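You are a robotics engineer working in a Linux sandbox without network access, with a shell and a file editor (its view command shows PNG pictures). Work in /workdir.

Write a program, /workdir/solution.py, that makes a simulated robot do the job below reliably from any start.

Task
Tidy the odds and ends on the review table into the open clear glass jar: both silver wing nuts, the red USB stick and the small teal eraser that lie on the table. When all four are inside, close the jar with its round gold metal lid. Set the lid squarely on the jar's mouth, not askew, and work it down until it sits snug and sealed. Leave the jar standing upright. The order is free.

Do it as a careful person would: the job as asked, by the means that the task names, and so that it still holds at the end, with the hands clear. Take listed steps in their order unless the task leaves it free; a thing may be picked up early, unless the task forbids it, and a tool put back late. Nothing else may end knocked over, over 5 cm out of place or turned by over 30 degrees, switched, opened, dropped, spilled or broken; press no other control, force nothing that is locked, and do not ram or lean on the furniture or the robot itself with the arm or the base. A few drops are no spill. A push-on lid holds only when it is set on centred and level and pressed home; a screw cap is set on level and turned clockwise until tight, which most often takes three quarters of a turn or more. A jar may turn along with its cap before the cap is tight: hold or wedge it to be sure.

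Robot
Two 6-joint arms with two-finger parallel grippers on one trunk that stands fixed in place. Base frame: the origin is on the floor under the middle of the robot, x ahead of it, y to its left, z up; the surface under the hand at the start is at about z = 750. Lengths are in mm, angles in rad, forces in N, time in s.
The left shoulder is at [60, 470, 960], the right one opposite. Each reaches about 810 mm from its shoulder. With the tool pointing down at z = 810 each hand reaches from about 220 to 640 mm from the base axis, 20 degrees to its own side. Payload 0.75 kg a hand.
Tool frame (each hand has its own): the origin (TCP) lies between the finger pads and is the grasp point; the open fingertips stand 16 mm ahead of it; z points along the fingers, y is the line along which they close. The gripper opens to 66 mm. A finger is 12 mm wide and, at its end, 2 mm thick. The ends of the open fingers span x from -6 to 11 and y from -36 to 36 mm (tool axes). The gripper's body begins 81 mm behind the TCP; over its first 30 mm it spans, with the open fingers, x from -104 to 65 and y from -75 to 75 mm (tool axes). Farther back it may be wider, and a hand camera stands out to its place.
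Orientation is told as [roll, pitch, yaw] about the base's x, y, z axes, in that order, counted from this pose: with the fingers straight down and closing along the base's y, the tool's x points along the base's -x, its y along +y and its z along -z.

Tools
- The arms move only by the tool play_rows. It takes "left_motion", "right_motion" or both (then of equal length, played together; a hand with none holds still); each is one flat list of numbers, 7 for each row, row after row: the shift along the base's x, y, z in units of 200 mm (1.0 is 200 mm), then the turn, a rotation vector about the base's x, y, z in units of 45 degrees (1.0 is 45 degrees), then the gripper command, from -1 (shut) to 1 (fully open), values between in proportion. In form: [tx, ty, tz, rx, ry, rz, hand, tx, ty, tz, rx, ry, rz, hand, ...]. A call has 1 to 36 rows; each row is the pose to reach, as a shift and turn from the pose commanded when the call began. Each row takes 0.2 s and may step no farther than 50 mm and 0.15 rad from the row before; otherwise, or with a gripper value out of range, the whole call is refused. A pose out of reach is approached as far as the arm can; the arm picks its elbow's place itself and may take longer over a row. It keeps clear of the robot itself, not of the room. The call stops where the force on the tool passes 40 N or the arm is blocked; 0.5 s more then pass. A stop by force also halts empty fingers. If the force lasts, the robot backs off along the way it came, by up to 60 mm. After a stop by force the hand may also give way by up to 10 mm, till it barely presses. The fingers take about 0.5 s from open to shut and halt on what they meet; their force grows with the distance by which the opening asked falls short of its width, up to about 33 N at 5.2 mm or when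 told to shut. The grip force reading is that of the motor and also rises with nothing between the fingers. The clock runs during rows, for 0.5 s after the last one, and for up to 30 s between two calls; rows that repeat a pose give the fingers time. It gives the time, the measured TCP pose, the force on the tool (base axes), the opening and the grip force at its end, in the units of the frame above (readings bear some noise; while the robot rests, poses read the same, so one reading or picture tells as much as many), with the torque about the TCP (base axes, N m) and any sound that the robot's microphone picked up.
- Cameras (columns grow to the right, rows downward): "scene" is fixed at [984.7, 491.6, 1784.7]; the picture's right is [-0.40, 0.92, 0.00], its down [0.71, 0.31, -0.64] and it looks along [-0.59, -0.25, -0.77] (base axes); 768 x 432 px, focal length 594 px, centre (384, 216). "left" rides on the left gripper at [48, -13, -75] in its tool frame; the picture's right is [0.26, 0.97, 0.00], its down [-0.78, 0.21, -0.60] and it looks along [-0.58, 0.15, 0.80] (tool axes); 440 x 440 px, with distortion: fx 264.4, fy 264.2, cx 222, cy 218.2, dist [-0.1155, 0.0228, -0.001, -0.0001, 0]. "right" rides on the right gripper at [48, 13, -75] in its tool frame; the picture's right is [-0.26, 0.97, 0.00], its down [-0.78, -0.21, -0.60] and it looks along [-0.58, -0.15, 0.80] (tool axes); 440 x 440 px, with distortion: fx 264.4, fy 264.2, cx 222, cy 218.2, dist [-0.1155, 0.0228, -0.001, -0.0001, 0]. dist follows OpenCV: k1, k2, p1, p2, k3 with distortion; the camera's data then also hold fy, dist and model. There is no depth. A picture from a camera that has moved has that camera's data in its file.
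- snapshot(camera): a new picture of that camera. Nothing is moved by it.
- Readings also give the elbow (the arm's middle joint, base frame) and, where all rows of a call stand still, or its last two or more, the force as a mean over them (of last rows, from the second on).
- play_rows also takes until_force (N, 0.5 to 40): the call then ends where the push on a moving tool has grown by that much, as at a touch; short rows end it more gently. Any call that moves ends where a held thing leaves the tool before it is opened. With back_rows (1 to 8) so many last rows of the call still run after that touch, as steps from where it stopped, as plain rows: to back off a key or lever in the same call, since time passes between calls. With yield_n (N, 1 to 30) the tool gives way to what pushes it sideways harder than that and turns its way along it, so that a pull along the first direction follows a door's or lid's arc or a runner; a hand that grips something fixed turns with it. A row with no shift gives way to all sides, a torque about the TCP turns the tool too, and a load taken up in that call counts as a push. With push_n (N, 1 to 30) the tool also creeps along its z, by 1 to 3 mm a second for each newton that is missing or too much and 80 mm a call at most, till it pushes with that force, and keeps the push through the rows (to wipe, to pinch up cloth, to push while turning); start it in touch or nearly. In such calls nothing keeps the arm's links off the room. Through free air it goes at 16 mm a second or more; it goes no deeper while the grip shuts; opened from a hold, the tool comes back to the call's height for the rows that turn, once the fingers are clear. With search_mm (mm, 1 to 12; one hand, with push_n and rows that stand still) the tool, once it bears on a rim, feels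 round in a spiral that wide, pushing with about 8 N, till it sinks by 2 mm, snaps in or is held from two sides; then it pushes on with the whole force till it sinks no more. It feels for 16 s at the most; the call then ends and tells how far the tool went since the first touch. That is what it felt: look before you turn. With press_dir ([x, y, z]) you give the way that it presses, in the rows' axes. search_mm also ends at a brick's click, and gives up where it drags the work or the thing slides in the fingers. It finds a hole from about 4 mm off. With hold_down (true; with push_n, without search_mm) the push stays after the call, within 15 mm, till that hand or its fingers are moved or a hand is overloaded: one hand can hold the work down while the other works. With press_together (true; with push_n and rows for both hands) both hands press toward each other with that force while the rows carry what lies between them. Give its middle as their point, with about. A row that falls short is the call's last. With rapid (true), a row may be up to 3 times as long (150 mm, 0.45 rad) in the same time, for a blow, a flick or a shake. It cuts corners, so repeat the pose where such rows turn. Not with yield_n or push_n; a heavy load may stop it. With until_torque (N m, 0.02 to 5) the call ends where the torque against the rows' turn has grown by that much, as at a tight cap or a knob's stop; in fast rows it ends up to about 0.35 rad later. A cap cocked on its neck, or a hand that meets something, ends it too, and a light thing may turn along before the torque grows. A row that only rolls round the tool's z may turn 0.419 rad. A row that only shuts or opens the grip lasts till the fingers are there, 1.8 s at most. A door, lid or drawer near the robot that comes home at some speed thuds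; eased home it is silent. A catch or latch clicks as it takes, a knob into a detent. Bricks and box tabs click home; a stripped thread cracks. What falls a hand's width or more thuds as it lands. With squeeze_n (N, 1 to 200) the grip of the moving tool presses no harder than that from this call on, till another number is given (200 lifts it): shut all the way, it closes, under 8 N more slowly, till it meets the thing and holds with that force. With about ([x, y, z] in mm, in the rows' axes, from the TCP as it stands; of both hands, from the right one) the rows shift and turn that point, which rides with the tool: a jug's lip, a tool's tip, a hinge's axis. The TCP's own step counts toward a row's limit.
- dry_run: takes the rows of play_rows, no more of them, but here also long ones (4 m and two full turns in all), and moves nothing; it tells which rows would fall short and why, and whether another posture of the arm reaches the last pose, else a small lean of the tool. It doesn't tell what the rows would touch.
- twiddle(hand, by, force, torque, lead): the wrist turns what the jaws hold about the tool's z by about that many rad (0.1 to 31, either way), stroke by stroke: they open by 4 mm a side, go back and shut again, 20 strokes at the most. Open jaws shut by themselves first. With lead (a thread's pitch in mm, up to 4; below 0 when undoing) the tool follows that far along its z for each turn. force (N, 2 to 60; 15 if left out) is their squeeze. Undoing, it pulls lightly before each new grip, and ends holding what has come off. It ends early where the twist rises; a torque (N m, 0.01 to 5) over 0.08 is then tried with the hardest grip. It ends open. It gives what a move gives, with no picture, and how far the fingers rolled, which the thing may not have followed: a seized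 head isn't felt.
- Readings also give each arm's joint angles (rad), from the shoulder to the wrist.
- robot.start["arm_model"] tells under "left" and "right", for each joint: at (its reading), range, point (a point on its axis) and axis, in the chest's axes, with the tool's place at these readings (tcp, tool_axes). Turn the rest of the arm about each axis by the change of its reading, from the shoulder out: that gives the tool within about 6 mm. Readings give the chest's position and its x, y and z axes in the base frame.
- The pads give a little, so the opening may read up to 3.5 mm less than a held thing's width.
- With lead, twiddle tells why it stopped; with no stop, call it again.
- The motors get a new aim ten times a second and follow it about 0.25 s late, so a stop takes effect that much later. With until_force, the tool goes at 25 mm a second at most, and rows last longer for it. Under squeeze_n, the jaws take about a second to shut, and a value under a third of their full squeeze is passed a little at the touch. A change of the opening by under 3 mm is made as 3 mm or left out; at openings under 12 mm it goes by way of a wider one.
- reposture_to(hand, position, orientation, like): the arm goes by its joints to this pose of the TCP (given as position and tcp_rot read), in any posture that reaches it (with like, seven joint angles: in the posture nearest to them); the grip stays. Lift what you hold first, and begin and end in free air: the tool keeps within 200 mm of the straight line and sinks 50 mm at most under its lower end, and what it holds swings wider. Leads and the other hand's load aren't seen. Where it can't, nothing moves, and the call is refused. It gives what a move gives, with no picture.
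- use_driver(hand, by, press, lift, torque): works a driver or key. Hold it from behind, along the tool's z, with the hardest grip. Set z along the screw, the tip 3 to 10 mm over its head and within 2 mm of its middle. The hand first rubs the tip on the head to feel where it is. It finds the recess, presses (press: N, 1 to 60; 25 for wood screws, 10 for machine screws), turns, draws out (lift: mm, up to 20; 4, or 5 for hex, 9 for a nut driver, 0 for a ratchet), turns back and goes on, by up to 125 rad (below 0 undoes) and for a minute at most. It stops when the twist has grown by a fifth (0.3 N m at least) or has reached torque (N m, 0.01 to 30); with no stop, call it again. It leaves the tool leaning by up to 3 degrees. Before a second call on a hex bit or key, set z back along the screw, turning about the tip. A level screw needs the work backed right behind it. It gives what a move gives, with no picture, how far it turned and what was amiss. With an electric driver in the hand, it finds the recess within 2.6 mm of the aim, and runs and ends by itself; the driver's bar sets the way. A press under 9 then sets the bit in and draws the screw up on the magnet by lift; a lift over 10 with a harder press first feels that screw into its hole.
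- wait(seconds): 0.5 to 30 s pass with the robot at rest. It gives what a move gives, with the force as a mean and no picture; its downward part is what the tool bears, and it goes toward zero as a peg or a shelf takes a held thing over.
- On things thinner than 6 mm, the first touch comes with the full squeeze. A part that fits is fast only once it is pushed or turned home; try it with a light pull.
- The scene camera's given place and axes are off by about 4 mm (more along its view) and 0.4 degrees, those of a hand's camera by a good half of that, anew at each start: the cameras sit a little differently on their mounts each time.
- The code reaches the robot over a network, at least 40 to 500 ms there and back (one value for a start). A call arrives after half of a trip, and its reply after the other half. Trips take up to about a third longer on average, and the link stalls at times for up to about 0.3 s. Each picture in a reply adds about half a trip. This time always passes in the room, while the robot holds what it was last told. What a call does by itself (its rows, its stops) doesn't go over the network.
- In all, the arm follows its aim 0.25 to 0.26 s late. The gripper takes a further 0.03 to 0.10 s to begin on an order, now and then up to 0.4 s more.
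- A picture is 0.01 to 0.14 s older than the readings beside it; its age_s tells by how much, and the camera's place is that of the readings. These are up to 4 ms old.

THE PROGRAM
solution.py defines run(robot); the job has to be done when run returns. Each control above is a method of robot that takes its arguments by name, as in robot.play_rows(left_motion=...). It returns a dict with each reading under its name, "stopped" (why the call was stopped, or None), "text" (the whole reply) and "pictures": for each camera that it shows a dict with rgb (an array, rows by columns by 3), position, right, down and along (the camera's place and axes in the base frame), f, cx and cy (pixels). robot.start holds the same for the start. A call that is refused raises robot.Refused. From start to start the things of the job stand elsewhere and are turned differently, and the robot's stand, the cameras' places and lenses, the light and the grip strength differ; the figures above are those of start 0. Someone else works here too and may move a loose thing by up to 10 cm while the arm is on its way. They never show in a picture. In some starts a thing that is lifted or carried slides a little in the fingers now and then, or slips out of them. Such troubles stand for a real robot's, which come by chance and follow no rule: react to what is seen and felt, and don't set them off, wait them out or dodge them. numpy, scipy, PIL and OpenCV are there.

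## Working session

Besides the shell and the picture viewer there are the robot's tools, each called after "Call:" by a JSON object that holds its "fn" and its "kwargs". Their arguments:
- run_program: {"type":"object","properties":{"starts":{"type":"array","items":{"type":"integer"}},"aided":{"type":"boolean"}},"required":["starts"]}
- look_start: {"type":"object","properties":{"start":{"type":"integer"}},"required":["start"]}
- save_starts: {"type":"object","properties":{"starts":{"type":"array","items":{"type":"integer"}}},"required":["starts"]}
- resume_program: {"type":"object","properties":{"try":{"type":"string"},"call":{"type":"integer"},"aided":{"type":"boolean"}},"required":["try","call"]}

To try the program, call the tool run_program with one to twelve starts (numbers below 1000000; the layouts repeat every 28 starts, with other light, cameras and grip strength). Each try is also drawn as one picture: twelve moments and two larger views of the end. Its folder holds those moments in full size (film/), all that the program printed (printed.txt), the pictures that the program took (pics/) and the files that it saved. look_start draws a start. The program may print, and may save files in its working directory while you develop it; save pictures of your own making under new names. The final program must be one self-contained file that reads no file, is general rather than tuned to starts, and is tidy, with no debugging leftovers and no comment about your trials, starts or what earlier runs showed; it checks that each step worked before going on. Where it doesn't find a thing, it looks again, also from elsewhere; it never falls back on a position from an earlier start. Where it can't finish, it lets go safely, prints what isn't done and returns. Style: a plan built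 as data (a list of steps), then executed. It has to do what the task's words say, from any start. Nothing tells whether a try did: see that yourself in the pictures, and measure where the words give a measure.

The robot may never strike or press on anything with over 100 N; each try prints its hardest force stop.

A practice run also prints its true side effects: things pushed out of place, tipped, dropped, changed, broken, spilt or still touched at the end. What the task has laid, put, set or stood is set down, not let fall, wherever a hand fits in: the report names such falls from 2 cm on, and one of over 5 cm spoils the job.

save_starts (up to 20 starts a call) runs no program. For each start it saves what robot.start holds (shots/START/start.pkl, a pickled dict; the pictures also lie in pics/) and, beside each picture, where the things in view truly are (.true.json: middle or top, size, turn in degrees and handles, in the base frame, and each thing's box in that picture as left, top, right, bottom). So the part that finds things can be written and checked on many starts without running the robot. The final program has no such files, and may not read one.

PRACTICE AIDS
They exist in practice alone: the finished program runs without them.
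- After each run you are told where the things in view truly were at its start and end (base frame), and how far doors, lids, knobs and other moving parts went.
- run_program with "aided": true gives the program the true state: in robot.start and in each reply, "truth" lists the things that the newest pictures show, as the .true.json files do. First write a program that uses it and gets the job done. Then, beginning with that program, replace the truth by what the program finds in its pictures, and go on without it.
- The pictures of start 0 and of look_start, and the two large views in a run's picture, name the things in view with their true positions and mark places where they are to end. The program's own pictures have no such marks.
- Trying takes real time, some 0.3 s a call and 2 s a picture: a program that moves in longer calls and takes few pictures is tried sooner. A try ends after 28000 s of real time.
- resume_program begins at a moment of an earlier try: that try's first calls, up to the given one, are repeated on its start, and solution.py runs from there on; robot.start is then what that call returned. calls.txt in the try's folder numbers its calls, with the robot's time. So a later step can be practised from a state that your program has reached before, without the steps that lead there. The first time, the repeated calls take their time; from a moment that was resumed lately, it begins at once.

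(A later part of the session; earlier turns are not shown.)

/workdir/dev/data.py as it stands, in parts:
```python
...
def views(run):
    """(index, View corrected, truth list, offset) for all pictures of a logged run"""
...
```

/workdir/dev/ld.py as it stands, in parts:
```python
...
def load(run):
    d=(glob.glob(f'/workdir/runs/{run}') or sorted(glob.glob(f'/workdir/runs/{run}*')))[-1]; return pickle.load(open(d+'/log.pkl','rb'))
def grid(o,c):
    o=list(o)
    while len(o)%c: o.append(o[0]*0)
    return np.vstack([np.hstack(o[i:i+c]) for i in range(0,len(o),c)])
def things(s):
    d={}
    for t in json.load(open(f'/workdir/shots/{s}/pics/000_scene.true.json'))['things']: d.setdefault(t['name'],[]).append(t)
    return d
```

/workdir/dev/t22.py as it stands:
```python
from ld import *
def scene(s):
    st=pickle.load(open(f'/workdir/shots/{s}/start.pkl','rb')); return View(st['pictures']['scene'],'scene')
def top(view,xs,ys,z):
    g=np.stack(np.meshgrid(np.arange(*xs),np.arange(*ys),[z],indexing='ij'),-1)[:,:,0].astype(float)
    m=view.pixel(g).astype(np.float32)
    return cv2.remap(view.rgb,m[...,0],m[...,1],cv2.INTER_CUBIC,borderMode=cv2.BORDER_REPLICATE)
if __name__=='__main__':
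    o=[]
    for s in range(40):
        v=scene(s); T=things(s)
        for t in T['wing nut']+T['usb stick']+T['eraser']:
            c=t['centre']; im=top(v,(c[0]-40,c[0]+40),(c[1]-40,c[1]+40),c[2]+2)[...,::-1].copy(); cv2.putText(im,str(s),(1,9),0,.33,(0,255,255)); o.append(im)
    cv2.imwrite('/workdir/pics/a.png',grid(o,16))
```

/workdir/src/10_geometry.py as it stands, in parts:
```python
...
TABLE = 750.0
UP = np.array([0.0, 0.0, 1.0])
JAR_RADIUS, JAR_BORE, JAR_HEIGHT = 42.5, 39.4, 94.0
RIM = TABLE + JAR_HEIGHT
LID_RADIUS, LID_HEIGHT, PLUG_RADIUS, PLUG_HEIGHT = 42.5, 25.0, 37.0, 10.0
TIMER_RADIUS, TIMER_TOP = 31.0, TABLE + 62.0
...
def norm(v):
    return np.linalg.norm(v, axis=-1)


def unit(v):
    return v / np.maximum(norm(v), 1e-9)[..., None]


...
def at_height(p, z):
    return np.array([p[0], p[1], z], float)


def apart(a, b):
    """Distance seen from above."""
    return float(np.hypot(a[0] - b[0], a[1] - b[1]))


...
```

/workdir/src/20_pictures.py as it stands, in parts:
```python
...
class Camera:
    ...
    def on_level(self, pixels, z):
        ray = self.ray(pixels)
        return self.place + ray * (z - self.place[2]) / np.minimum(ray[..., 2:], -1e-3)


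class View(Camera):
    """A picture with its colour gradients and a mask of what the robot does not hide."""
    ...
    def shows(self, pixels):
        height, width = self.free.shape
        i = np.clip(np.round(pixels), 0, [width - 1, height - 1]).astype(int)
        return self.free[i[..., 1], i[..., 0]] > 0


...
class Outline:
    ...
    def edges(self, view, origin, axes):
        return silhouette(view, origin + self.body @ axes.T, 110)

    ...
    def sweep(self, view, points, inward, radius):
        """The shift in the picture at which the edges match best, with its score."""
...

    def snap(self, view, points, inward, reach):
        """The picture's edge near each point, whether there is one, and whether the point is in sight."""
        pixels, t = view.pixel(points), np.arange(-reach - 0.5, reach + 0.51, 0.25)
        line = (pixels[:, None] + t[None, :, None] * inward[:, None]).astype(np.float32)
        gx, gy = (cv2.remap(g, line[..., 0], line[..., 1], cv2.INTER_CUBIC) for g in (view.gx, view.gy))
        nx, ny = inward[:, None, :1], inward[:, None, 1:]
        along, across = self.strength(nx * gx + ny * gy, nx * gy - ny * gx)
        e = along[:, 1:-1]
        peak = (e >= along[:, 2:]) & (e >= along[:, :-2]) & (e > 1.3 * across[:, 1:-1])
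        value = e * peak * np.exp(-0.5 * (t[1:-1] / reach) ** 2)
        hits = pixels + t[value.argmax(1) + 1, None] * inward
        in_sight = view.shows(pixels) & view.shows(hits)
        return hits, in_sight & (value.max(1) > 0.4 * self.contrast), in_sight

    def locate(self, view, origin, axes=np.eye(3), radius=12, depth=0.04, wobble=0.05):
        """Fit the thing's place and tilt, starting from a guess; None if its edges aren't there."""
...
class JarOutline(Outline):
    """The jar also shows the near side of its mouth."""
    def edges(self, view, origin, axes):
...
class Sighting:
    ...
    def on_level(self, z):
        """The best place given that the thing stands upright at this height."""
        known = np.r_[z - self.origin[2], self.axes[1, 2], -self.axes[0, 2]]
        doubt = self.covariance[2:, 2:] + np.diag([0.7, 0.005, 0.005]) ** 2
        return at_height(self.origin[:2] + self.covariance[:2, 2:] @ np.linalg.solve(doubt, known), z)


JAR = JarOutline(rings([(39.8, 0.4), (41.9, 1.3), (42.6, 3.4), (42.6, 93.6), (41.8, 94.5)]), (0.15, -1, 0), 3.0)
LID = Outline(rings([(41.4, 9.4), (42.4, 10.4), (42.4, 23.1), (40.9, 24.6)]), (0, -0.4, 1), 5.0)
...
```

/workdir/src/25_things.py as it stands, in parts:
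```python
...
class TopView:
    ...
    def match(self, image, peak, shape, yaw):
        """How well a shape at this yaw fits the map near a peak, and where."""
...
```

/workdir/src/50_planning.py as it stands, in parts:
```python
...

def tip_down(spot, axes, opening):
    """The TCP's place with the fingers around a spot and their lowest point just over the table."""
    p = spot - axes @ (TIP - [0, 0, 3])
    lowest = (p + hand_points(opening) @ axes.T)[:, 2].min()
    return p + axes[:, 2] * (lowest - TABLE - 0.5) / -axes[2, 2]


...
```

```bash
cd /workdir; cat dev/job0.py dev/x3.py dev/x2.py dev/tail_dev.py dev/build.sh dev/ld.py dev/data.py dev/kinds0.py
```

```text
class Job:
    def __init__(self, robot):
        self.robot, self.reading = robot, robot.start
        self.calibration = Calibration()
        self.arms = {side: Arm(self, side) for side in SIDE}

    def call(self, control, **arguments):
        reply = getattr(self.robot, control)(**arguments)
        if "time" in reply:
            self.reading = reply
        return reply

    def look(self, name):
        picture = self.call("snapshot", camera=name)["pictures"][name]
        view = View(picture, name, None if name == "scene" else self.arms[name].joints)
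        if name != "scene" and self.arms[name].width > OPEN - 0.5 and len(self.calibration.mount_shifts[name]) < 4:
            self.calibration.measure_mount(name, picture)
        self.calibration.correct(view)
        if name != "scene":
            p, axes = self.arms[name].pose()
            for side in (1, -1):
                view.hide(p + finger_points(self.arms[name].width, side) @ axes.T, 6)
        return view

    posts = []
    def room(self, points):
        return min(clearance(points, self.posts), points[:, 2].min() - TABLE - 15)

    def park(self, side):
        arm = self.arms[side]
        p = np.array([280.0, SIDE[side] * 470, 1000])
        arm.travel(arm.solve(p, attitude(0, 0)))

    def viewpoints(self, side, targets, count):
        arm, (mount, lens) = self.arms[side], CAMERA_MOUNT[side]
        rng, found = np.random.default_rng(0), []
        for _ in range(4000):
            target = targets[rng.integers(len(targets))]
            axes = attitude(bearing(side, target) + rng.uniform(-0.8, 0.8), rng.uniform(-0.1, 1.1), rng.uniform(-1.9, 1.9))
            eye = unit(np.array([rng.uniform(-0.45, 0.45), rng.uniform(-0.55, 0.1), 1])) * rng.uniform(170, 280)
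            p = target - axes @ (mount + eye @ lens)
            q = arm.solve(p, axes)
            if q is None or p[2] < 925 or p[0] < 230 or q[2] < 0.75 or q[4] < 0.3 or abs(q[3]) > 1.3 or q[2] > 2.4:
                continue
            spots = np.array([((t + d - p) @ axes - mount) @ lens.T for t in targets for d in (-20 * UP, 20 * UP)])
            x, y = (spots[:, :2] / spots[:, 2:]).T
            clear = (spots[:, 2] > 0) & (y > -0.68) & (((np.abs(x) < 0.6) & (y < -0.42)) | ((np.abs(x) < 0.15) & (y < 0.3)))
            shown = clear.reshape(-1, 2).all(1).sum()
            if shown and (p + BODY_POINTS @ axes.T)[:, 2].min() > 915:
                found.append((q, shown))
        postures, shown = (np.array(a) for a in zip(*found))
        scale, chosen = np.array([3, 2, 2, 1.5, 1.5, 0.7]), []
        distance = norm((postures - postures.mean(0)) * scale)
        for _ in range(count):
            chosen.append(postures[np.argmax(distance * (0.6 + 0.4 * shown))])
            distance = np.min([norm((postures - q) * scale) for q in chosen], axis=0)
        return sorted(chosen, key=lambda q: q[5] + q[3] * np.cos(q[4]))

    def calibrate(self):
        cal = self.calibration
        for side in SIDE: self.park(side)
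        marks = {JAR: cal.landmark(at_height(tru('glass storage jar')[0]['centre'], TABLE)), LID: cal.landmark(at_height(tru('lid')[0]['centre'], TIMER_TOP))}
        self.marks = marks
        view = self.look('scene')
        for shape, mark in marks.items():
            seen = shape.locate(view, cal.landmarks[mark], depth=0, wobble=0.01)
            if seen: cal.add(seen, mark)
        for side in ('right', 'left'):
            for k, q in enumerate(self.viewpoints(side, [cal.landmarks[m] + s.middle for s, m in marks.items()], 6)):
                self.arms[side].travel(q)
                view = self.look(side)
                for shape, mark in marks.items():
                    seen = shape.locate(view, cal.landmarks[mark], radius=36, depth=0.1)
                    if seen and seen.in_sight > 0.6:
                        cal.add(seen, mark); 0
                if k in (1, 5): cal.solve()
            self.park(side)
        note('misfit', norm(cal.misfits()))
        for n, e in cal.error.items(): note(n, np.degrees(e[:6]) if n != 'scene' else e[:3], e[6:9])
        note('landmarks', cal.landmarks, tru('glass storage jar')[0]['centre'], tru('lid')[0]['centre'])
        keep('cal', (cal.error, cal.mount_shifts, cal.landmarks))

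def st(job, tag, side):
    r = job.reading
    note(tag, job.arms[side].pose()[0], 'w', r[side+'_width'], 'gf', r[side+'_finger_force'], 'F', r[side+'_force'], r['stopped'], r.get('heard'))

def run(robot):
    job = Job(robot)
    job.posts = [(tru('glass storage jar')[0]['centre'], JAR_RADIUS, TABLE, RIM), (tru('lid')[0]['centre'], LID_RADIUS, TABLE, TIMER_TOP + LID_HEIGHT)]
    job.calibrate(); cal = job.calibration
    job.look('scene')
    lid = cal.landmarks[job.marks[LID]]; jar = cal.landmarks[job.marks[JAR]]
    job.posts = posts = [(jar, JAR_RADIUS, TABLE, RIM), (lid, LID_RADIUS, TABLE, TIMER_TOP + LID_HEIGHT)]
    off = jar - at_height(tru('glass storage jar')[0]['centre'], TABLE); keep('off', off)
    todo = [(kind, t) for kind in (ERASER, USB_STICK, WING_NUT) for t in tru(kind.name)]
    for k, (kind, t) in enumerate(todo):
        def now():
            u = min(tru(kind.name), key=lambda u: apart(u['centre'], t['centre'])); note('truth', u['centre'], u['yaw'], u['tilt'], 'jar', tru('glass storage jar')[0]['centre'])
            return Thing(kind, at_height(u['centre'], TABLE) + off, np.radians(u['yaw']))
        thing = now()
        side = min(SIDE, key=lambda s: max(apart(SHOULDER[s], thing.place), apart(SHOULDER[s], jar) - 60))
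        arm = job.arms[side]; note('==', kind.name, side)
        arm.opening = OPEN
        arm.travel(facing(arm, thing.place, 135)); job.look(side); thing = now()
        _, spot, axes = plan_grasp(arm, thing, posts)
        p = tip_down(spot, axes, kind.opening)
        arm.opening = kind.opening + 10
        arm.travel(arm.solve(p - HOVER * axes[:, 2], axes)); job.look(side); thing = now()
        arm.opening = kind.opening
        arm.reach(p - 24 * axes[:, 2], axes)
        arm.sink(p, axes); st(job, 'down', side); note('err', arm.pose()[0] - p)
        arm.grip(0, 4); st(job, 'shut', side)
        P, A = arm.pose(); load = (thing.corners() - P) @ A; load[:, 1] -= load[:, 1].mean(); arm.load = load
        arm.line(p - 45 * axes[:, 2], axes, step=10); st(job, 'lift', side); job.look(side); now()
        arm.travel(facing(arm, at_height(jar, RIM), 85)); st(job, 'over', side); job.look(side); now()
        _, p2, axes2 = plan_release(arm, jar, load, arm.width + 7, JAR_FLOOR + 4 + 10 * k)
        high = at_height(p2, RIM + 12 - (load @ axes2.T)[:, 2].min())
        arm.travel(arm.solve(high + 10 * UP, axes2)); arm.reach(high, axes2, tolerance=2)
        arm.sink(p2, axes2, 8); st(job, 'in', side); note('err', arm.pose()[0] - p2)
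        arm.grip(arm.width + 7, 3); st(job, 'open', side); arm.load = np.zeros((0, 3))
        arm.line(at_height(p2, RIM + 35), axes2, step=12)
        arm.opening = OPEN; arm.travel(facing(arm, at_height(jar, RIM - 30), 100)); job.look(side)
        note('truth', [(u['centre'], u['tilt'], u['foot_top_z']) for u in tru(t['name'])], tru('glass storage jar')[0]['centre'])
        job.park(side); job.look('scene')
def st(job, tag, side='right'):
    r = job.reading
    note(tag, job.arms[side].pose()[0], 'w', r[side+'_width'], 'gf', r[side+'_finger_force'], 'F', r[side+'_force'], r['stopped'], [l for l in r['text'].split('\n') if 'sound' in l or 'heard' in l or 'click' in l])
def tl(tag):
    l, j = tru('lid')[0], tru('glass storage jar')[0]
    note('   truth', tag, 'lid', l['centre'], l['tilt'], l['foot_top_z'], 'jar', j['centre'], j['tilt'])
def run(robot):
    job = Job(robot); job.calibrate(); cal = job.calibration
    arm = job.arms['right']; lid = cal.landmarks[job.marks[LID]]; jar = cal.landmarks[job.marks[JAR]]
    left = job.arms['left']
    az = bearing('right', lid); axes = attitude(az, np.radians(82), np.pi/2)
    tip = lid + [0,0,12.5] - 30*heading(az); p = tip - axes @ TIP
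    arm.swing(arm.solve(p - 45*heading(az) + [0,0,100], axes))
    arm.reach(p - 45*heading(az) + [0,0,5], axes)
    seen = LID.locate(job.look('right'), lid); note('lid', seen.origin - lid); p += seen.origin - lid
    arm.opening = 34
    arm.reach(p - 20*heading(az), axes); st(job, 'pre')
    arm.line(p, axes, step=5); st(job, 'in'); note('err', arm.pose()[0]-p); job.look('right'); tl('in')
    arm.grip(0, 5); st(job, 'shut'); job.look('right'); tl('shut')
    arm.line(p + [0,0,70], axes, step=8); st(job, 'up')
    P, A = arm.pose(); view = job.look('right'); tl('up')
    seen = LID.locate(view, lid + P - p, wobble=0.15); note('held', seen.origin - (lid+P-p), np.degrees(turn_vector(seen.axes)), seen.share, seen.in_sight, np.sqrt(np.diag(seen.covariance))*[1,1,1,57,57])
    own_o, own_up = (seen.origin - P) @ A, seen.axes[:,2] @ A; note('own', own_o, own_up*100)
    az = bearing('right', jar); phi = np.radians(9)
    up = rot_z(az) @ rot_y(phi) @ UP
    A2 = attitude(az, np.radians(82) - phi, np.pi/2); A2 = turn(np.cross(A2 @ own_up, up)) @ A2
    o = at_height(jar, RIM - 1.0) - 0.5*heading(az); p2 = o - A2 @ own_o
    arm.swing(arm.solve(p2 + [0,0,40], A2)); arm.reach(p2 + [0,0,20], A2); st(job, 'over')
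    lp = at_height(jar, 935) - 75*heading(bearing('left', jar)); left.swing(left.solve(lp, attitude(bearing('left', jar), 0.35)))
    def both(tag, guess):
        for side in ('left', 'right'):
            view = job.look(side); seen = LID.locate(view, guess, turn(np.cross(UP, up)), wobble=0.15); sj = JAR.locate(view, jar)
            if seen: note(tag, side, 'lid', seen.origin - at_height(jar, RIM), np.degrees(turn_vector(seen.axes)), seen.share, seen.in_sight, 'jar', sj and sj.on_level(TABLE) - jar)
        tl(tag)
    both('over', o + [0,0,20])
    arm.reach(p2 + [0,0,12], A2, tolerance=1.0)
    arm.line(p2, A2, step=3); st(job, 'down'); note('err', arm.pose()[0]-p2); both('down', o)
    w = arm.width
    path = arm.straight(p2 + 3*A2[:,1], A2, 1.0); arm.play(path + path[-1:]*2, w + 8); st(job, 'open'); both('open', o)
    arm.line(p2 + 3*A2[:,1] - 25*heading(az), A2, step=3); st(job, 'out'); both('out', o - [0,0,3])
    arm.line(p2 - 30*heading(az) + [0,0,80], A2)
    job.park('left')
    A3 = attitude(az, np.radians(25)); p3 = at_height(jar, RIM + 25) - A3 @ TIP
    arm.opening = 0
    arm.swing(arm.solve(p3 + [0,0,50], A3)); arm.reach(p3 + [0,0,5], A3); st(job, 'above')
    for d in (8, 14, 20, 26, 34, 42):
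        arm.line(arm.pose()[0] - [0,0,8], A3, step=3); st(job, 'press'); job.look('scene'); tl('press')
        if job.reading['stopped']: break
    arm.line(p3 + [0,0,50], A3); job.look('right'); job.look('scene'); tl('end')

import pickle, traceback, time as _time
np.set_printoptions(precision=1, suppress=True, linewidth=170)
class _Rec:
    def __init__(s, robot): s._r = robot; s.log = [('start', {}, robot.start)]; s.start = robot.start; s.Refused = robot.Refused; s.notes=[]
    def __getattr__(s, name):
        f = getattr(s._r, name)
        def g(**kw):
            r = f(**kw); s.log.append((name, kw, r)); return r
        return g
_REC = None
def note(*a):
    line = f"[{len(_REC.log)-1}] " + ' '.join(str(round(x, 2) if isinstance(x, float) else x) for x in a)
    _REC.notes.append(line)
def keep(key, value): _REC.log[-1][1].setdefault('_keep', []).append((key, value))
def tru(name):
    for n, kw, r in reversed(_REC.log):
        t = [t for t in r.get('truth', []) if t['name'] == name]
        if t: return t
_run = run
def run(robot):
    global _REC
    _REC = _Rec(robot); t0 = _time.process_time()
    try: _run(_REC)
    except Exception: print(traceback.format_exc()[-900:])
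    finally:
        note('cpu', _time.process_time() - t0)
        open('notes.txt', 'w').write('\n'.join(_REC.notes) + '\n')
        pickle.dump(_REC.log, open('log.pkl', 'wb'))
#!/bin/bash
cd /workdir; cat "$@" dev/tail_dev.py > solution.py; python3 -m py_compile solution.py
import glob,pickle,sys,json,os
for f in sorted(glob.glob('/workdir/src/[1-8]*.py')): exec(compile(open(f).read(),f,'exec'))
np.set_printoptions(precision=2, suppress=True, linewidth=170)
def load(run):
    d=(glob.glob(f'/workdir/runs/{run}') or sorted(glob.glob(f'/workdir/runs/{run}*')))[-1]; return pickle.load(open(d+'/log.pkl','rb'))
def grid(o,c):
    o=list(o)
    while len(o)%c: o.append(o[0]*0)
    return np.vstack([np.hstack(o[i:i+c]) for i in range(0,len(o),c)])
def things(s):
    d={}
    for t in json.load(open(f'/workdir/shots/{s}/pics/000_scene.true.json'))['things']: d.setdefault(t['name'],[]).append(t)
    return d
from ld import *
def views(run):
    """(index, View corrected, truth list, offset) for all pictures of a logged run"""
    L=load(run); cal=Calibration(); off=np.zeros(3)
    for n,kw,r in L:
        for k,v in kw.get('_keep',[]):
            if k=='cal': cal.error,cal.mount_shifts,cal.landmarks=v
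            if k=='off': off=v
    reading=L[0][2]
    for i,(n,kw,r) in enumerate(L):
        if 'time' in r: reading=r
        if n!='snapshot': continue
        name=kw['camera']; q=None if name=='scene' else read_joints(reading,name)
        v=View(r['pictures'][name],name,q); cal.correct(v)
        if name!='scene':
            p,A=cal.true_pose(name,q)
            for s in (1,-1): v.hide(p+finger_points(reading[name+'_width'],s)@A.T,6)
        else:
            pass
        yield i,v,r.get('truth',[]),off
HOVER = 55.0
JAR_FLOOR = TABLE + 5

@dataclass(frozen=True)
class Kind:
    name: str
    size: tuple
    opening: float
    twists: tuple
    shifts: tuple

ERASER = Kind("eraser", (62, 22, 12), 40, (0, 0.3, -0.3), (0, 10, -10, 19, -19))
USB_STICK = Kind("usb stick", (58, 18, 9), 36, (0, 0.3, -0.3), (-3, -13, 5))
WING_NUT = Kind("wing nut", (38, 14, 19), 34, (0, 0.3, -0.3, 0.6, -0.6), (0,))

@dataclass
class Thing:
    kind: Kind
    place: np.ndarray
    yaw: float

    def corners(self):
        l, w, h = self.kind.size
        return self.place + box((-l / 2, l / 2), (-w / 2, w / 2), (0, h)) @ rot_z(self.yaw).T
```

```bash
cd /workdir; cat /tmp/o23.txt | tail -30; cat dev/t23.py dev/t25.py dev/show.py; ls runs; cat shots/0/pics/000_scene.true.json | head -c 5000
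```

```text
   P 3 0.63 [359.84 351.23] 0.34
   P 25 0.67 [346.74 245.55] 0.31
   P 13 0.76 [337.09 379.34] 0.42
   P 24 0.77 [340.89 288.76] 0.48
   N 12 0.84 [ 656.51 -424.22] 0.12 0 [4.8  0.44 0.19] [4.14 0.35 0.06]
   N 27 0.81 [ 664.5  -373.45] 0.13 0 [4.89 0.49 0.22] [4.39 0.48 0.13]
   N 10 0.81 [ 673.65 -435.53] 0.13 0 [4.83 0.44 0.18] [4.58 0.49 0.12]
   N 12 0.79 [ 418.36 -308.57] 0.14 0 [4.91 0.36 0.18] [4.82 0.4  0.09]
   N 3 0.79 [297.19  26.89] 0.12 0 [5.06 0.11 0.  ] [5.18 0.31 0.02]
   N 4 0.79 [292.73 -80.73] 0.14 0 [4.83 0.21 0.07] [4.93 0.41 0.09]
   N 38 0.78 [ 343.47 -387.38] 0.16 0 [4.71 0.23 0.11] [4.8  0.47 0.12]
   N 26 0.78 [ 605.16 -423.96] 0.12 0 [4.94 0.45 0.15] [ 4.45  0.34 -0.  ]
wing nut 80 606
   score [0.69, 0.71, 0.8, 0.88, 0.94] [0.39, 0.48, 0.6, 0.74, 0.85]
   strength [0.16, 0.18, 0.33, 0.42, 0.49] [0.1, 0.13, 0.25, 0.41, 0.58]
   ring [0.03, 0.04, 0.06, 0.1, 0.15] [0.03, 0.07, 0.14, 0.21, 0.22]
   shape [0.0, 0.0, 0.0, 1.0, 1.0] [0.0, 0.0, 0.0, 1.0, 1.0]
   dyaw [-23.0, -8.05, -0.5, 7.05, 8.0] [0.0, 0.0, 0.0, 0.0, 0.0]
   P 34 0.69 [415.13 300.45] 0.21
   P 38 0.69 [506.83 127.49] 0.25
   P 23 0.7 [333.71  91.77] 0.28
   P 20 0.71 [516.52  90.51] 0.16
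   N 18 0.85 [421.8  -15.79] 0.11 0 [ 5.54  0.01 -0.  ] [5.05 0.13 0.05]
   N 10 0.82 [335.1 490.1] 0.29 0 [ 4.06  0.05 -0.04] [ 3.17  0.21 -0.03]
   N 9 0.81 [324.46 275.2 ] 0.38 0 [4.32 0.06 0.05] [ 3.03  0.31 -0.01]
   N 24 0.81 [ 413.54 -210.1 ] 0.32 0 [5.28 0.18 0.05] [4.21 0.35 0.41]
   N 16 0.81 [219.42 -70.61] 0.36 0 [4.56 0.05 0.  ] [3.72 0.64 0.31]
   N 34 0.79 [ 384.58 -497.78] 0.24 0 [ 4.68  0.1  -0.03] [ 5.28  0.02 -0.03]
   N 9 0.78 [676.94 -61.47] 0.45 0 [4.65 0.52 0.22] [ 4.3   0.01 -0.05]
   N 35 0.77 [638.96 -54.35] 0.28 0 [4.9  0.32 0.06] [ 5.54 -0.   -0.01]
from t22 import *
import time
R={k.name:([],[]) for k in (ERASER,USB_STICK,WING_NUT)}
t0=time.time()
for s in range(40):
    v=scene(s); T=things(s); tv=TopView(v,(200.,-560.),(690.,560.))
    for k in (ERASER,USB_STICK,WING_NUT):
        F=tv.things(k); used=set()
        for t in T[k.name.lower()]:
            c=[i for i,f in enumerate(F) if apart(f.place,t['centre'])<38]
            if not c: print('MISS',s,k.name,t['centre']); continue
            f=F[c[0]]; used.add(c[0]); R[k.name][0].append((s,dict(f.info,score=f.score,place=f.place,dyaw=(np.degrees(f.yaw)-t['yaw']+45)%(360 if k.tail else 180)-45)))
        R[k.name][1].extend((s,dict(f.info,score=f.score,place=f.place,dyaw=0)) for i,f in enumerate(F) if i not in used)
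print(time.time()-t0)
pickle.dump(R,open('/tmp/R.pkl','wb'))
for k,(P,N) in R.items():
    print(k,len(P),len(N))
    for key in ('score','strength','ring','shape','dyaw'):
        print('  ',key,*[np.round(np.percentile([f[key] for s,f in X],[0,5,50,95,100],axis=0).T,2).tolist() for X in (P,N) if X])
    for s,f in sorted(P,key=lambda x:x[1]['score'])[:4]: print('   P',s,round(f['score'],2),f['place'][:2],round(f['strength'],2))
    for s,f in sorted(N,key=lambda x:-x[1]['score'])[:8]: print('   N',s,round(f['score'],2),f['place'][:2],round(f['strength'],2),f['shape'],f['ground'],f['tone'])
from data import *
import time
R={k.name:([],[]) for k in (ERASER,USB_STICK,WING_NUT)}
for run in ('010_start16','010_start23','010_start14','010_start5','008_start2'):
    for i,v,T,off in views(run):
        if v.name=='scene': continue
        jar=[t for t in T if t['name']=='glass storage jar']
        if jar: v.hide(at_height(jar[0]['centre'],TABLE)+off+rings([(42,0),(42,45)]),2)
        c=v.on_level(np.array([222,130.]),TABLE)
        if norm(c-v.place)>330: continue
        tv=TopView(v,c-130,c+130)
        for k in (ERASER,USB_STICK,WING_NUT):
            F=tv.things(k); used=set()
            for t in T:
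                if t['name']!=k.name.lower(): continue
                tc=np.array(t['centre'])+off
                cand=[j for j,f in enumerate(F) if apart(f.place,tc)<30]
                ok=t['foot_top_z'][0]<751 and np.abs(tc-c)[:2].max()<115 and v.shows(v.pixel(Thing(k,at_height(tc,TABLE),np.radians(t['yaw'])).corners())).all()
                if not cand:
                    if ok: print('MISS',run,i,k.name,tc,norm(tc-v.place))
                    continue
                used.update(cand); f=F[cand[0]]
                if ok: R[k.name][0].append(((run[9:],i),dict(f.info,score=f.score,place=f.place,d=norm(tc-v.place),err=(f.place-tc)[:2]@rot_z(f.yaw)[:2,:2],dyaw=(np.degrees(f.yaw)-t['yaw']+45)%(360 if k.tail else 180)-45)))
            R[k.name][1].extend(((run[9:],i),dict(f.info,score=f.score,place=f.place,d=norm(f.place-v.place),dyaw=0,err=[0,0])) for j,f in enumerate(F) if j not in used)
pickle.dump(R,open('/tmp/R2.pkl','wb'))
for k,(P,N) in R.items():
    print(k,len(P),len(N))
    for key in ('score','strength','ring','shape','dyaw','err','d'):
        print('  ',key,*[np.round(np.percentile([f[key] for s,f in X],[0,5,50,95,100],axis=0).T,2).tolist() for X in (P,N) if X])
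    for s,f in sorted(P,key=lambda x:x[1]['score'])[:4]: print('   P',s,round(f['score'],2),f['place'][:2],round(f['strength'],2),f['d'],f['err'],f['dyaw'])
    for s,f in sorted(N,key=lambda x:-x[1]['score'])[:8]: print('   N',s,round(f['score'],2),f['place'][:2],round(f['strength'],2),f['shape'],f['free'],f['ground'],f['tone'])
import sys
from ld import *
# show.py run cols scale idx...
L=load(sys.argv[1]);o=[];sc=float(sys.argv[3])
for i in map(int,sys.argv[4:]):
    for h,pic in L[i][2]['pictures'].items():
        if i==0 and h!='scene': continue
        im=pic['rgb'][...,::-1]
        im=im[::-1,::-1] if h!='scene' else cv2.copyMakeBorder(im[:,164:604],0,8,0,0,0)
        im=cv2.resize(im,None,fx=sc,fy=sc,interpolation=cv2.INTER_CUBIC if sc>1 else cv2.INTER_AREA);cv2.putText(im,f'{i} {h}',(4,14),0,.5,(0,255,255));o.append(im)
cv2.imwrite('/workdir/pics/a.png',grid(o,int(sys.argv[2])))
003_start0
004_start5
005_start12
005_start21
005_start3
006_start12
007_start12
008_start16
008_start2
008_start23
009_start16
009_start2
009_start7
010_start14
010_start16
010_start23
010_start5
{"time_s": 0.0, "things": [{"name": "wing nut", "centre": [597.0, 141.0, 760.0], "size": [38.0, 12.0, 19.0], "yaw": -36.0, "tilt": 0, "foot_top_z": [750.0, 769.0], "box": [291, 354, 309, 368]}, {"name": "glass storage jar", "centre": [457.0, 31.0, 797.0], "size": [85.0, 85.0, 94.0], "yaw": 167.0, "tilt": 0, "foot_top_z": [750.0, 844.0], "box": [258, 242, 307, 303]}, {"name": "wing nut", "centre": [350.0, 55.0, 760.0], "size": [38.0, 12.0, 19.0], "yaw": 138.0, "tilt": 0, "foot_top_z": [750.0, 769.0], "box": [312, 243, 329, 254]}, {"name": "usb stick", "centre": [414.0, 349.0, 754.0], "size": [58.0, 18.0, 9.0], "yaw": 152.0, "tilt": 0, "foot_top_z": [750.0, 759.0], "box": [426, 312, 452, 334]},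 {"name": "eraser", "centre": [495.0, -413.0, 756.0], "size": [62.0, 22.0, 12.0], "yaw": -5.0, "tilt": 0, "foot_top_z": [750.0, 762.0], "box": [88, 218, 117, 243]}, {"name": "lid", "centre": [520.0, -170.0, 825.0], "size": [85.0, 85.0, 25.0], "yaw": -90.0, "tilt": 0, "foot_top_z": [812.0, 837.0], "box": [154, 236, 200, 275]}, {"name": "dial", "centre": [520.0, -170.0, 798.0], "moves": "turns", "axis": [0.0, 0.0, -1.0], "pivot": [520.0, -170.0, 789.0], "now": 0.0, "shut_open": [0.0, 355.0], "box": [169, 262, 199, 280]}, {"name": "kitchen timer", "centre": [520.0, -170.0, 767.0], "size": [62.0, 62.0, 34.0], "yaw": -90.0, "tilt": 0, "foot_top_z": [750.0, 784.0], "box": [170, 263, 202, 289]}]}
```

View /workdir/start0/pics/000_scene.png

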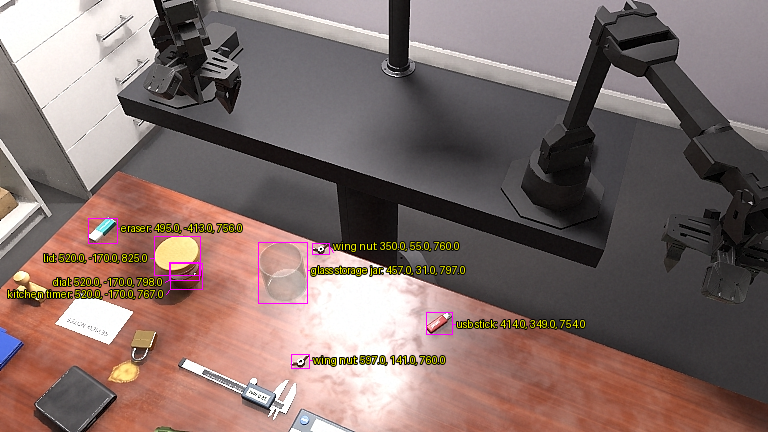

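```bash
cd /workdir; cat dev/t22.py; python3 - <<'E'
import re
s=open('src/20_pictures.py').read()
new='''    def search(self, view, z):
        """Sightings of the thing anywhere within the work area at this height, likeliest first."""
        matches = []
        for x, y in itertools.product(*(np.arange(a + 40, b, 80) for a, b in zip(*WORK_AREA))):
            guess = np.array([x, y, z])
            ray, pixel = guess + self.middle - view.place, view.pixel(guess + self.middle)
            if unit(ray) @ view.axes[2] > 0.7 and view.shows(pixel):
                radius = int(50 * view.focal[0] / norm(ray))
                score, shift = self.sweep(view, *self.edges(view, guess, np.eye(3)), radius)
                matches.append((score, view.on_level(pixel + shift, z + self.middle[2]) - self.middle))
        matches.sort(key=lambda match: -match[0])
        found = [self.locate(view, guess, radius=6, depth=0, wobble=0.01) for _, guess in matches[:8]]
        return sorted(filter(None, found), key=lambda seen: -seen.score)

    def snap('''
s=s.replace("    def snap(",new,1)
open('src/20_pictures.py','w').write(s)
s=open('src/10_geometry.py').read()
s=s.replace("UP = np.array([0.0, 0.0, 1.0])\n","UP = np.array([0.0, 0.0, 1.0])\nWORK_AREA = (np.array([200.0, -580.0]), np.array([700.0, 580.0]))\n",1)
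s=s.replace("RIM = TABLE + JAR_HEIGHT\n","JAR_FLOOR, RIM = TABLE + 5, TABLE + JAR_HEIGHT\n",1)
open('src/10_geometry.py','w').write(s)
s=open('src/50_planning.py').read()
s=s.replace("def tip_down(","HOVER = 55.0\n\n\ndef tip_down(",1)
open('src/50_planning.py','w').write(s)
E
cat > dev/t26.py <<'E'
from ld import *
import time
for s in range(40):
    st=pickle.load(open(f'/workdir/shots/{s}/start.pkl','rb')); v=View(st['pictures']['scene'],'scene'); T=things(s)
    o=[s]
    for shape,z,name in ((JAR,TABLE,'glass storage jar'),(LID,TIMER_TOP,'lid')):
        t0=time.time(); F=shape.search(v,z); c=T[name][0]['centre']
        good=[f for f in F if apart(f.on_level(z),c)<30]; bad=[f for f in F if apart(f.on_level(z),c)>=30]
        o+= ['|',good and (round(good[0].score,2),round(good[0].share,2),round(apart(good[0].on_level(z),c))), bad and (round(bad[0].score,2),round(bad[0].share,2),round(apart(bad[0].on_level(z),T['lid' if shape is JAR else 'glass storage jar'][0]['centre']))),round(time.time()-t0,1)]
    print(*[str(x).replace('np.float64','') for x in o])
E
cd dev; python3 t26.py
```

```text
from ld import *
def scene(s):
    st=pickle.load(open(f'/workdir/shots/{s}/start.pkl','rb')); return View(st['pictures']['scene'],'scene')
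def top(view,xs,ys,z):
    g=np.stack(np.meshgrid(np.arange(*xs),np.arange(*ys),[z],indexing='ij'),-1)[:,:,0].astype(float)
    m=view.pixel(g).astype(np.float32)
    return cv2.remap(view.rgb,m[...,0],m[...,1],cv2.INTER_CUBIC,borderMode=cv2.BORDER_REPLICATE)
if __name__=='__main__':
    o=[]
    for s in range(40):
        v=scene(s); T=things(s)
        for t in T['wing nut']+T['usb stick']+T['eraser']:
            c=t['centre']; im=top(v,(c[0]-40,c[0]+40),(c[1]-40,c[1]+40),c[2]+2)[...,::-1].copy(); cv2.putText(im,str(s),(1,9),0,.33,(0,255,255)); o.append(im)
    cv2.imwrite('/workdir/pics/a.png',grid(o,16))
0 | (np.float32(0.56), (0.96), 12) (np.float32(0.49), (0.63), 15) 0.9 | (np.float32(0.71), (1.0), 12) (np.float32(0.31), (0.62), 11) 0.8
1 | (np.float32(0.54), (0.94), 18) [] 0.9 | (np.float32(0.62), (0.93), 17) (np.float32(0.37), (0.72), 24) 0.8
2 | (np.float32(0.64), (0.99), 6) (np.float32(0.46), (0.63), 10) 0.9 | (np.float32(0.71), (0.98), 9) (np.float32(0.34), (0.86), 13) 0.8
3 | (np.float32(0.59), (0.89), 6) (np.float32(0.49), (0.69), 8) 0.8 | (np.float32(0.67), (0.87), 6) (np.float32(0.41), (0.6), 472) 0.8
4 | (np.float32(0.51), (0.91), 11) [] 0.9 | (np.float32(0.65), (0.95), 21) (np.float32(0.27), (0.67), 51) 0.8
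5 | (np.float32(0.55), (0.92), 6) [] 0.8 | (np.float32(0.67), (0.97), 4) (np.float32(0.28), (0.87), 19) 0.8
6 | (np.float32(0.51), (0.85), 7) [] 0.8 | (np.float32(0.62), (0.93), 3) (np.float32(0.31), (0.67), 601) 0.8
7 | (np.float32(0.51), (0.8), 10) [] 0.8 | (np.float32(0.65), (0.96), 7) (np.float32(0.34), (0.76), 23) 0.7
8 | (np.float32(0.51), (0.96), 10) [] 0.7 | (np.float32(0.6), (0.95), 10) (np.float32(0.23), (0.71), 71) 0.8
9 | (np.float32(0.66), (0.98), 8) (np.float32(0.45), (0.62), 9) 0.9 | (np.float32(0.68), (0.88), 8) (np.float32(0.32), (0.78), 23) 0.8
10 | (np.float32(0.49), (0.82), 13) [] 0.7 | (np.float32(0.63), (0.97), 21) (np.float32(0.4), (0.63), 454) 0.7
11 | (np.float32(0.32), (0.62), 9) (np.float32(0.41), (0.61), 8) 0.8 | (np.float32(0.63), (0.87), 9) (np.float32(0.35), (0.74), 13) 0.8
12 | (np.float32(0.59), (0.81), 3) (np.float32(0.44), (0.62), 12) 0.9 | (np.float32(0.62), (0.92), 4) [] 0.8
13 | (np.float32(0.58), (0.96), 7) (np.float32(0.48), (0.61), 11) 0.8 | (np.float32(0.64), (0.95), 6) (np.float32(0.29), (0.73), 70) 0.7
14 | (np.float32(0.59), (0.91), 4) [] 0.8 | (np.float32(0.65), (0.88), 4) (np.float32(0.39), (0.88), 14) 0.7
15 | (np.float32(0.64), (1.0), 12) [] 0.8 | (np.float32(0.68), (0.85), 12) (np.float32(0.28), (0.65), 24) 0.7
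16 | (np.float32(0.73), (0.97), 10) [] 0.8 | (np.float32(0.74), (0.84), 9) (np.float32(0.39), (0.87), 23) 0.8
17 | (np.float32(0.53), (0.89), 4) (np.float32(0.45), (0.66), 11) 0.9 | (np.float32(0.6), (1.0), 5) (np.float32(0.33), (0.73), 73) 0.8
18 | [] [] 0.8 | (np.float32(0.67), (1.0), 11) [] 0.8
19 | (np.float32(0.48), (0.88), 7) [] 0.9 | (np.float32(0.64), (0.93), 3) (np.float32(0.29), (0.8), 26) 0.8
20 | (np.float32(0.5), (0.86), 4) [] 0.8 | (np.float32(0.63), (1.0), 4) (np.float32(0.3), (0.94), 6) 0.7
21 | (np.float32(0.61), (0.95), 5) (np.float32(0.47), (0.66), 6) 0.8 | (np.float32(0.6), (0.89), 3) (np.float32(0.28), (0.62), 16) 0.9
22 | (np.float32(0.49), (0.84), 6) (np.float32(0.44), (0.66), 3) 0.9 | (np.float32(0.61), (1.0), 15) [] 0.7
23 | (np.float32(0.56), (0.91), 2) [] 0.8 | (np.float32(0.67), (1.0), 3) (np.float32(0.33), (0.88), 7) 0.8
24 | (np.float32(0.51), (0.92), 13) [] 0.9 | (np.float32(0.66), (0.94), 10) (np.float32(0.26), (0.84), 26) 0.7
25 | (np.float32(0.56), (0.89), 18) (np.float32(0.41), (0.61), 11) 0.7 | (np.float32(0.73), (0.95), 26) (np.float32(0.32), (0.85), 28) 0.7
26 | (np.float32(0.6), (0.89), 6) (np.float32(0.49), (0.66), 7) 0.7 | (np.float32(0.64), (0.9), 1) [] 0.7
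27 | (np.float32(0.65), (0.91), 5) (np.float32(0.44), (0.6), 8) 0.8 | (np.float32(0.71), (1.0), 11) [] 0.8
28 | (np.float32(0.51), (0.83), 14) (np.float32(0.43), (0.63), 26) 0.8 | (np.float32(0.56), (0.95), 16) [] 0.7
29 | (np.float32(0.39), (0.86), 19) [] 0.9 | (np.float32(0.57), (0.8), 11) (np.float32(0.25), (0.72), 32) 0.8
30 | (np.float32(0.54), (0.95), 15) (np.float32(0.49), (0.62), 13) 0.8 | (np.float32(0.69), (1.0), 19) (np.float32(0.28), (0.85), 24) 0.7
31 | (np.float32(0.47), (0.91), 8) (np.float32(0.36), (0.62), 6) 0.7 | (np.float32(0.73), (0.95), 8) (np.float32(0.34), (0.68), 27) 0.7
32 | (np.float32(0.51), (0.88), 7) [] 0.7 | (np.float32(0.65), (0.96), 7) (np.float32(0.3), (0.64), 13) 0.7
33 | (np.float32(0.49), (0.89), 9) (np.float32(0.42), (0.63), 19) 0.8 | (np.float32(0.58), (0.99), 6) (np.float32(0.25), (0.76), 8) 0.8
34 | (np.float32(0.55), (0.9), 8) (np.float32(0.46), (0.6), 21) 0.8 | (np.float32(0.56), (0.94), 6) [] 0.7
35 | (np.float32(0.3), (0.79), 4) (np.float32(0.41), (0.6), 10) 0.7 | (np.float32(0.6), (0.98), 4) (np.float32(0.25), (0.64), 1) 0.7
36 | (np.float32(0.5), (0.93), 12) (np.float32(0.38), (0.61), 3) 0.8 | (np.float32(0.63), (1.0), 9) (np.float32(0.28), (0.82), 25) 0.7
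37 | (np.float32(0.56), (0.86), 17) [] 0.7 | (np.float32(0.67), (0.98), 19) (np.float32(0.34), (0.84), 29) 0.7
38 | (np.float32(0.41), (0.84), 9) [] 0.7 | (np.float32(0.67), (1.0), 15) (np.float32(0.28), (0.68), 15) 0.6
39 | (np.float32(0.54), (0.81), 11) (np.float32(0.39), (0.62), 6) 0.8 | (np.float32(0.66), (0.95), 7) (np.float32(0.39), (0.82), 22) 0.8
```

```bash
cd /workdir; cat > dev/t27.py <<'E'
from ld import *
o=[]
for s in (18,11,35,29,38,31):
    st=pickle.load(open(f'/workdir/shots/{s}/start.pkl','rb')); v=View(st['pictures']['scene'],'scene'); T=things(s)
    c=v.pixel(np.array(T['glass storage jar'][0]['centre'])).astype(int)
    im=cv2.resize(v.rgb[c[1]-60:c[1]+60,c[0]-70:c[0]+70,::-1],None,fx=2.5,fy=2.5,interpolation=cv2.INTER_CUBIC); cv2.putText(im,str(s),(4,14),0,.5,(0,255,255)); o.append(im)
    g=at_height(T['glass storage jar'][0]['centre'],TABLE); print(s,JAR.sweep(v,*JAR.edges(v,g,np.eye(3)),12))
cv2.imwrite('/workdir/pics/a.png',grid(o,3))
E
cd dev; python3 t27.py
```

```text
18 (np.float32(0.20687759), array([ 1, -4]))
11 (np.float32(0.31883794), array([-5,  0]))
35 (np.float32(0.30134773), array([1, 2]))
29 (np.float32(0.38742706), array([ 0, -7]))
38 (np.float32(0.40902537), array([ 3, -3]))
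31 (np.float32(0.46237427), array([-3, -2]))
```

View /workdir/pics/a.png

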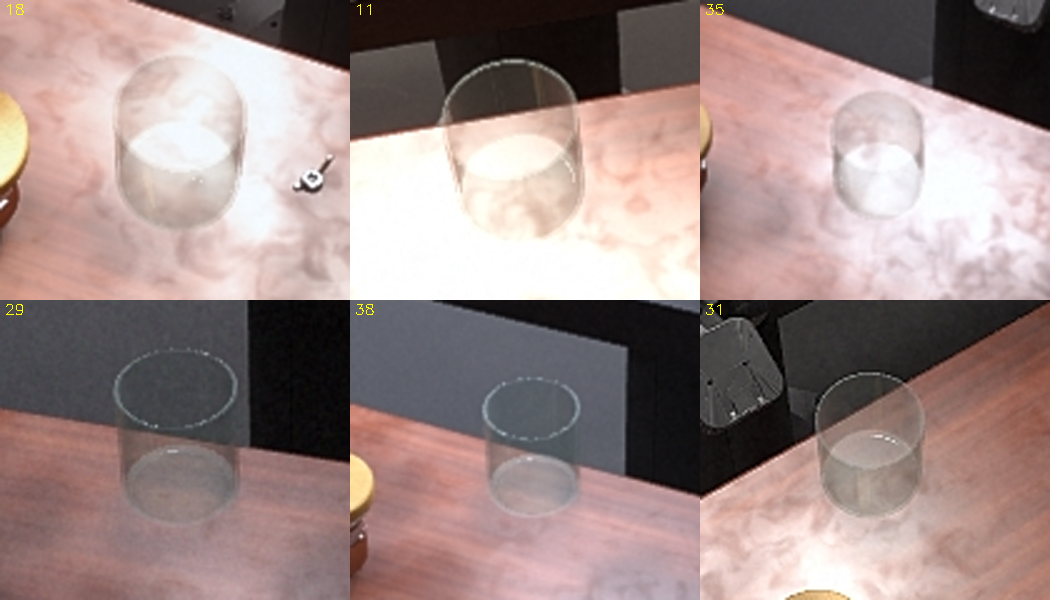

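```bash
cd /workdir; cat > dev/t28.py <<'E'
from ld import *
V=[(View(pickle.load(open(f'/workdir/shots/{s}/start.pkl','rb'))['pictures']['scene'],'scene'),things(s)) for s in range(40)]
for tint,con in (((0.15,-1,0),3),((0,-1,0),3),((-0.15,-1,0),3),((-0.3,-1,0),3)):
    J=JarOutline(JAR.body,tint,con); G=[];B=[]
    for s,(v,T) in enumerate(V):
        F=J.search(v,TABLE); c=T['glass storage jar'][0]['centre']; v.edge_maps={}
        F=[f for f in F if apart(f.origin,T['lid'][0]['centre'])>80]
        good=[f for f in F if apart(f.on_level(TABLE),c)<30]; bad=[f for f in F if apart(f.on_level(TABLE),c)>=30]
        G.append((round(float(good[0].score),2),round(float(good[0].share),2),s) if good else (0,0,s))
        if bad: B.append((round(float(bad[0].score),2),round(float(bad[0].share),2),s))
    print(tint,sorted(G)[:6],np.median([g[0] for g in G]),sorted(B)[::-1][:4])
E
cd dev; python3 t28.py
```

```text
(0.15, -1, 0) [(0, 0, 18), (0.3, 0.79, 35), (0.32, 0.62, 11), (0.39, 0.86, 29), (0.41, 0.84, 38), (0.47, 0.91, 31)] 0.535 []
(0, -1, 0) [(0, 0, 18), (0.33, 0.7, 11), (0.37, 0.85, 35), (0.38, 0.85, 29), (0.4, 0.87, 38), (0.46, 0.88, 19)] 0.515 []
(-0.15, -1, 0) [(0.29, 0.72, 18), (0.33, 0.73, 11), (0.36, 0.74, 29), (0.39, 0.84, 38), (0.41, 0.89, 35), (0.45, 0.81, 32)] 0.52 []
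(-0.3, -1, 0) [(0.33, 0.75, 11), (0.34, 0.82, 18), (0.35, 0.76, 29), (0.39, 0.83, 38), (0.43, 0.73, 32), (0.43, 0.81, 19)] 0.505 []
```

```bash
cd /workdir; cat > dev/t29.py <<'E'
from data import *
R={}
for run in ('010_start16','010_start23','010_start14','010_start5','008_start2','009_start7'):
    jar=None
    for i,v,T,off in views(run):
        if v.name=='scene': continue
        j=[t for t in T if t['name']=='glass storage jar']
        if not j: continue
        g=at_height(j[0]['centre'],TABLE)+off
        if norm(g+47*UP-v.place)>330 or not v.shows(v.pixel(g+47*UP)): continue
        for tint in (0.15,0,-0.15):
            J=JarOutline(JAR.body,(tint,-1,0),3.0); s=J.locate(v,g,radius=20,depth=0.04)
            R.setdefault(tint,[]).append((s.score,s.share,s.in_sight,apart(s.on_level(TABLE),g),norm(s.origin-g)) if s else (0,0,0,99,99))
for t,r in R.items():
    r=np.array(r); print(t,len(r),(r[:,0]==0).sum()); print(np.percentile(r[r[:,0]>0],[0,5,25,50,75,95,100],axis=0).T)
E
cd dev; python3 t29.py
```

```text
0.15 76 0
[[0.24 0.48 0.57 0.65 0.69 0.73 0.78]
 [0.68 0.87 0.94 0.98 1.   1.   1.  ]
 [0.25 0.73 0.84 0.91 1.   1.   1.  ]
 [0.07 0.09 0.18 0.31 0.54 5.21 5.38]
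 [0.06 0.18 0.33 0.48 1.03 5.22 5.41]]
0 76 0
[[0.24 0.48 0.57 0.65 0.69 0.73 0.78]
 [0.68 0.87 0.94 0.97 1.   1.   1.  ]
 [0.25 0.73 0.84 0.91 1.   1.   1.  ]
 [0.04 0.1  0.19 0.31 0.54 5.21 5.38]
 [0.06 0.2  0.33 0.51 1.03 5.22 5.41]]
-0.15 76 0
[[0.24 0.47 0.57 0.64 0.69 0.73 0.78]
 [0.73 0.87 0.94 0.96 1.   1.   1.  ]
 [0.25 0.73 0.84 0.91 1.   1.   1.  ]
 [0.04 0.1  0.19 0.31 0.52 5.2  5.39]
 [0.06 0.17 0.33 0.5  1.04 5.21 5.39]]
```

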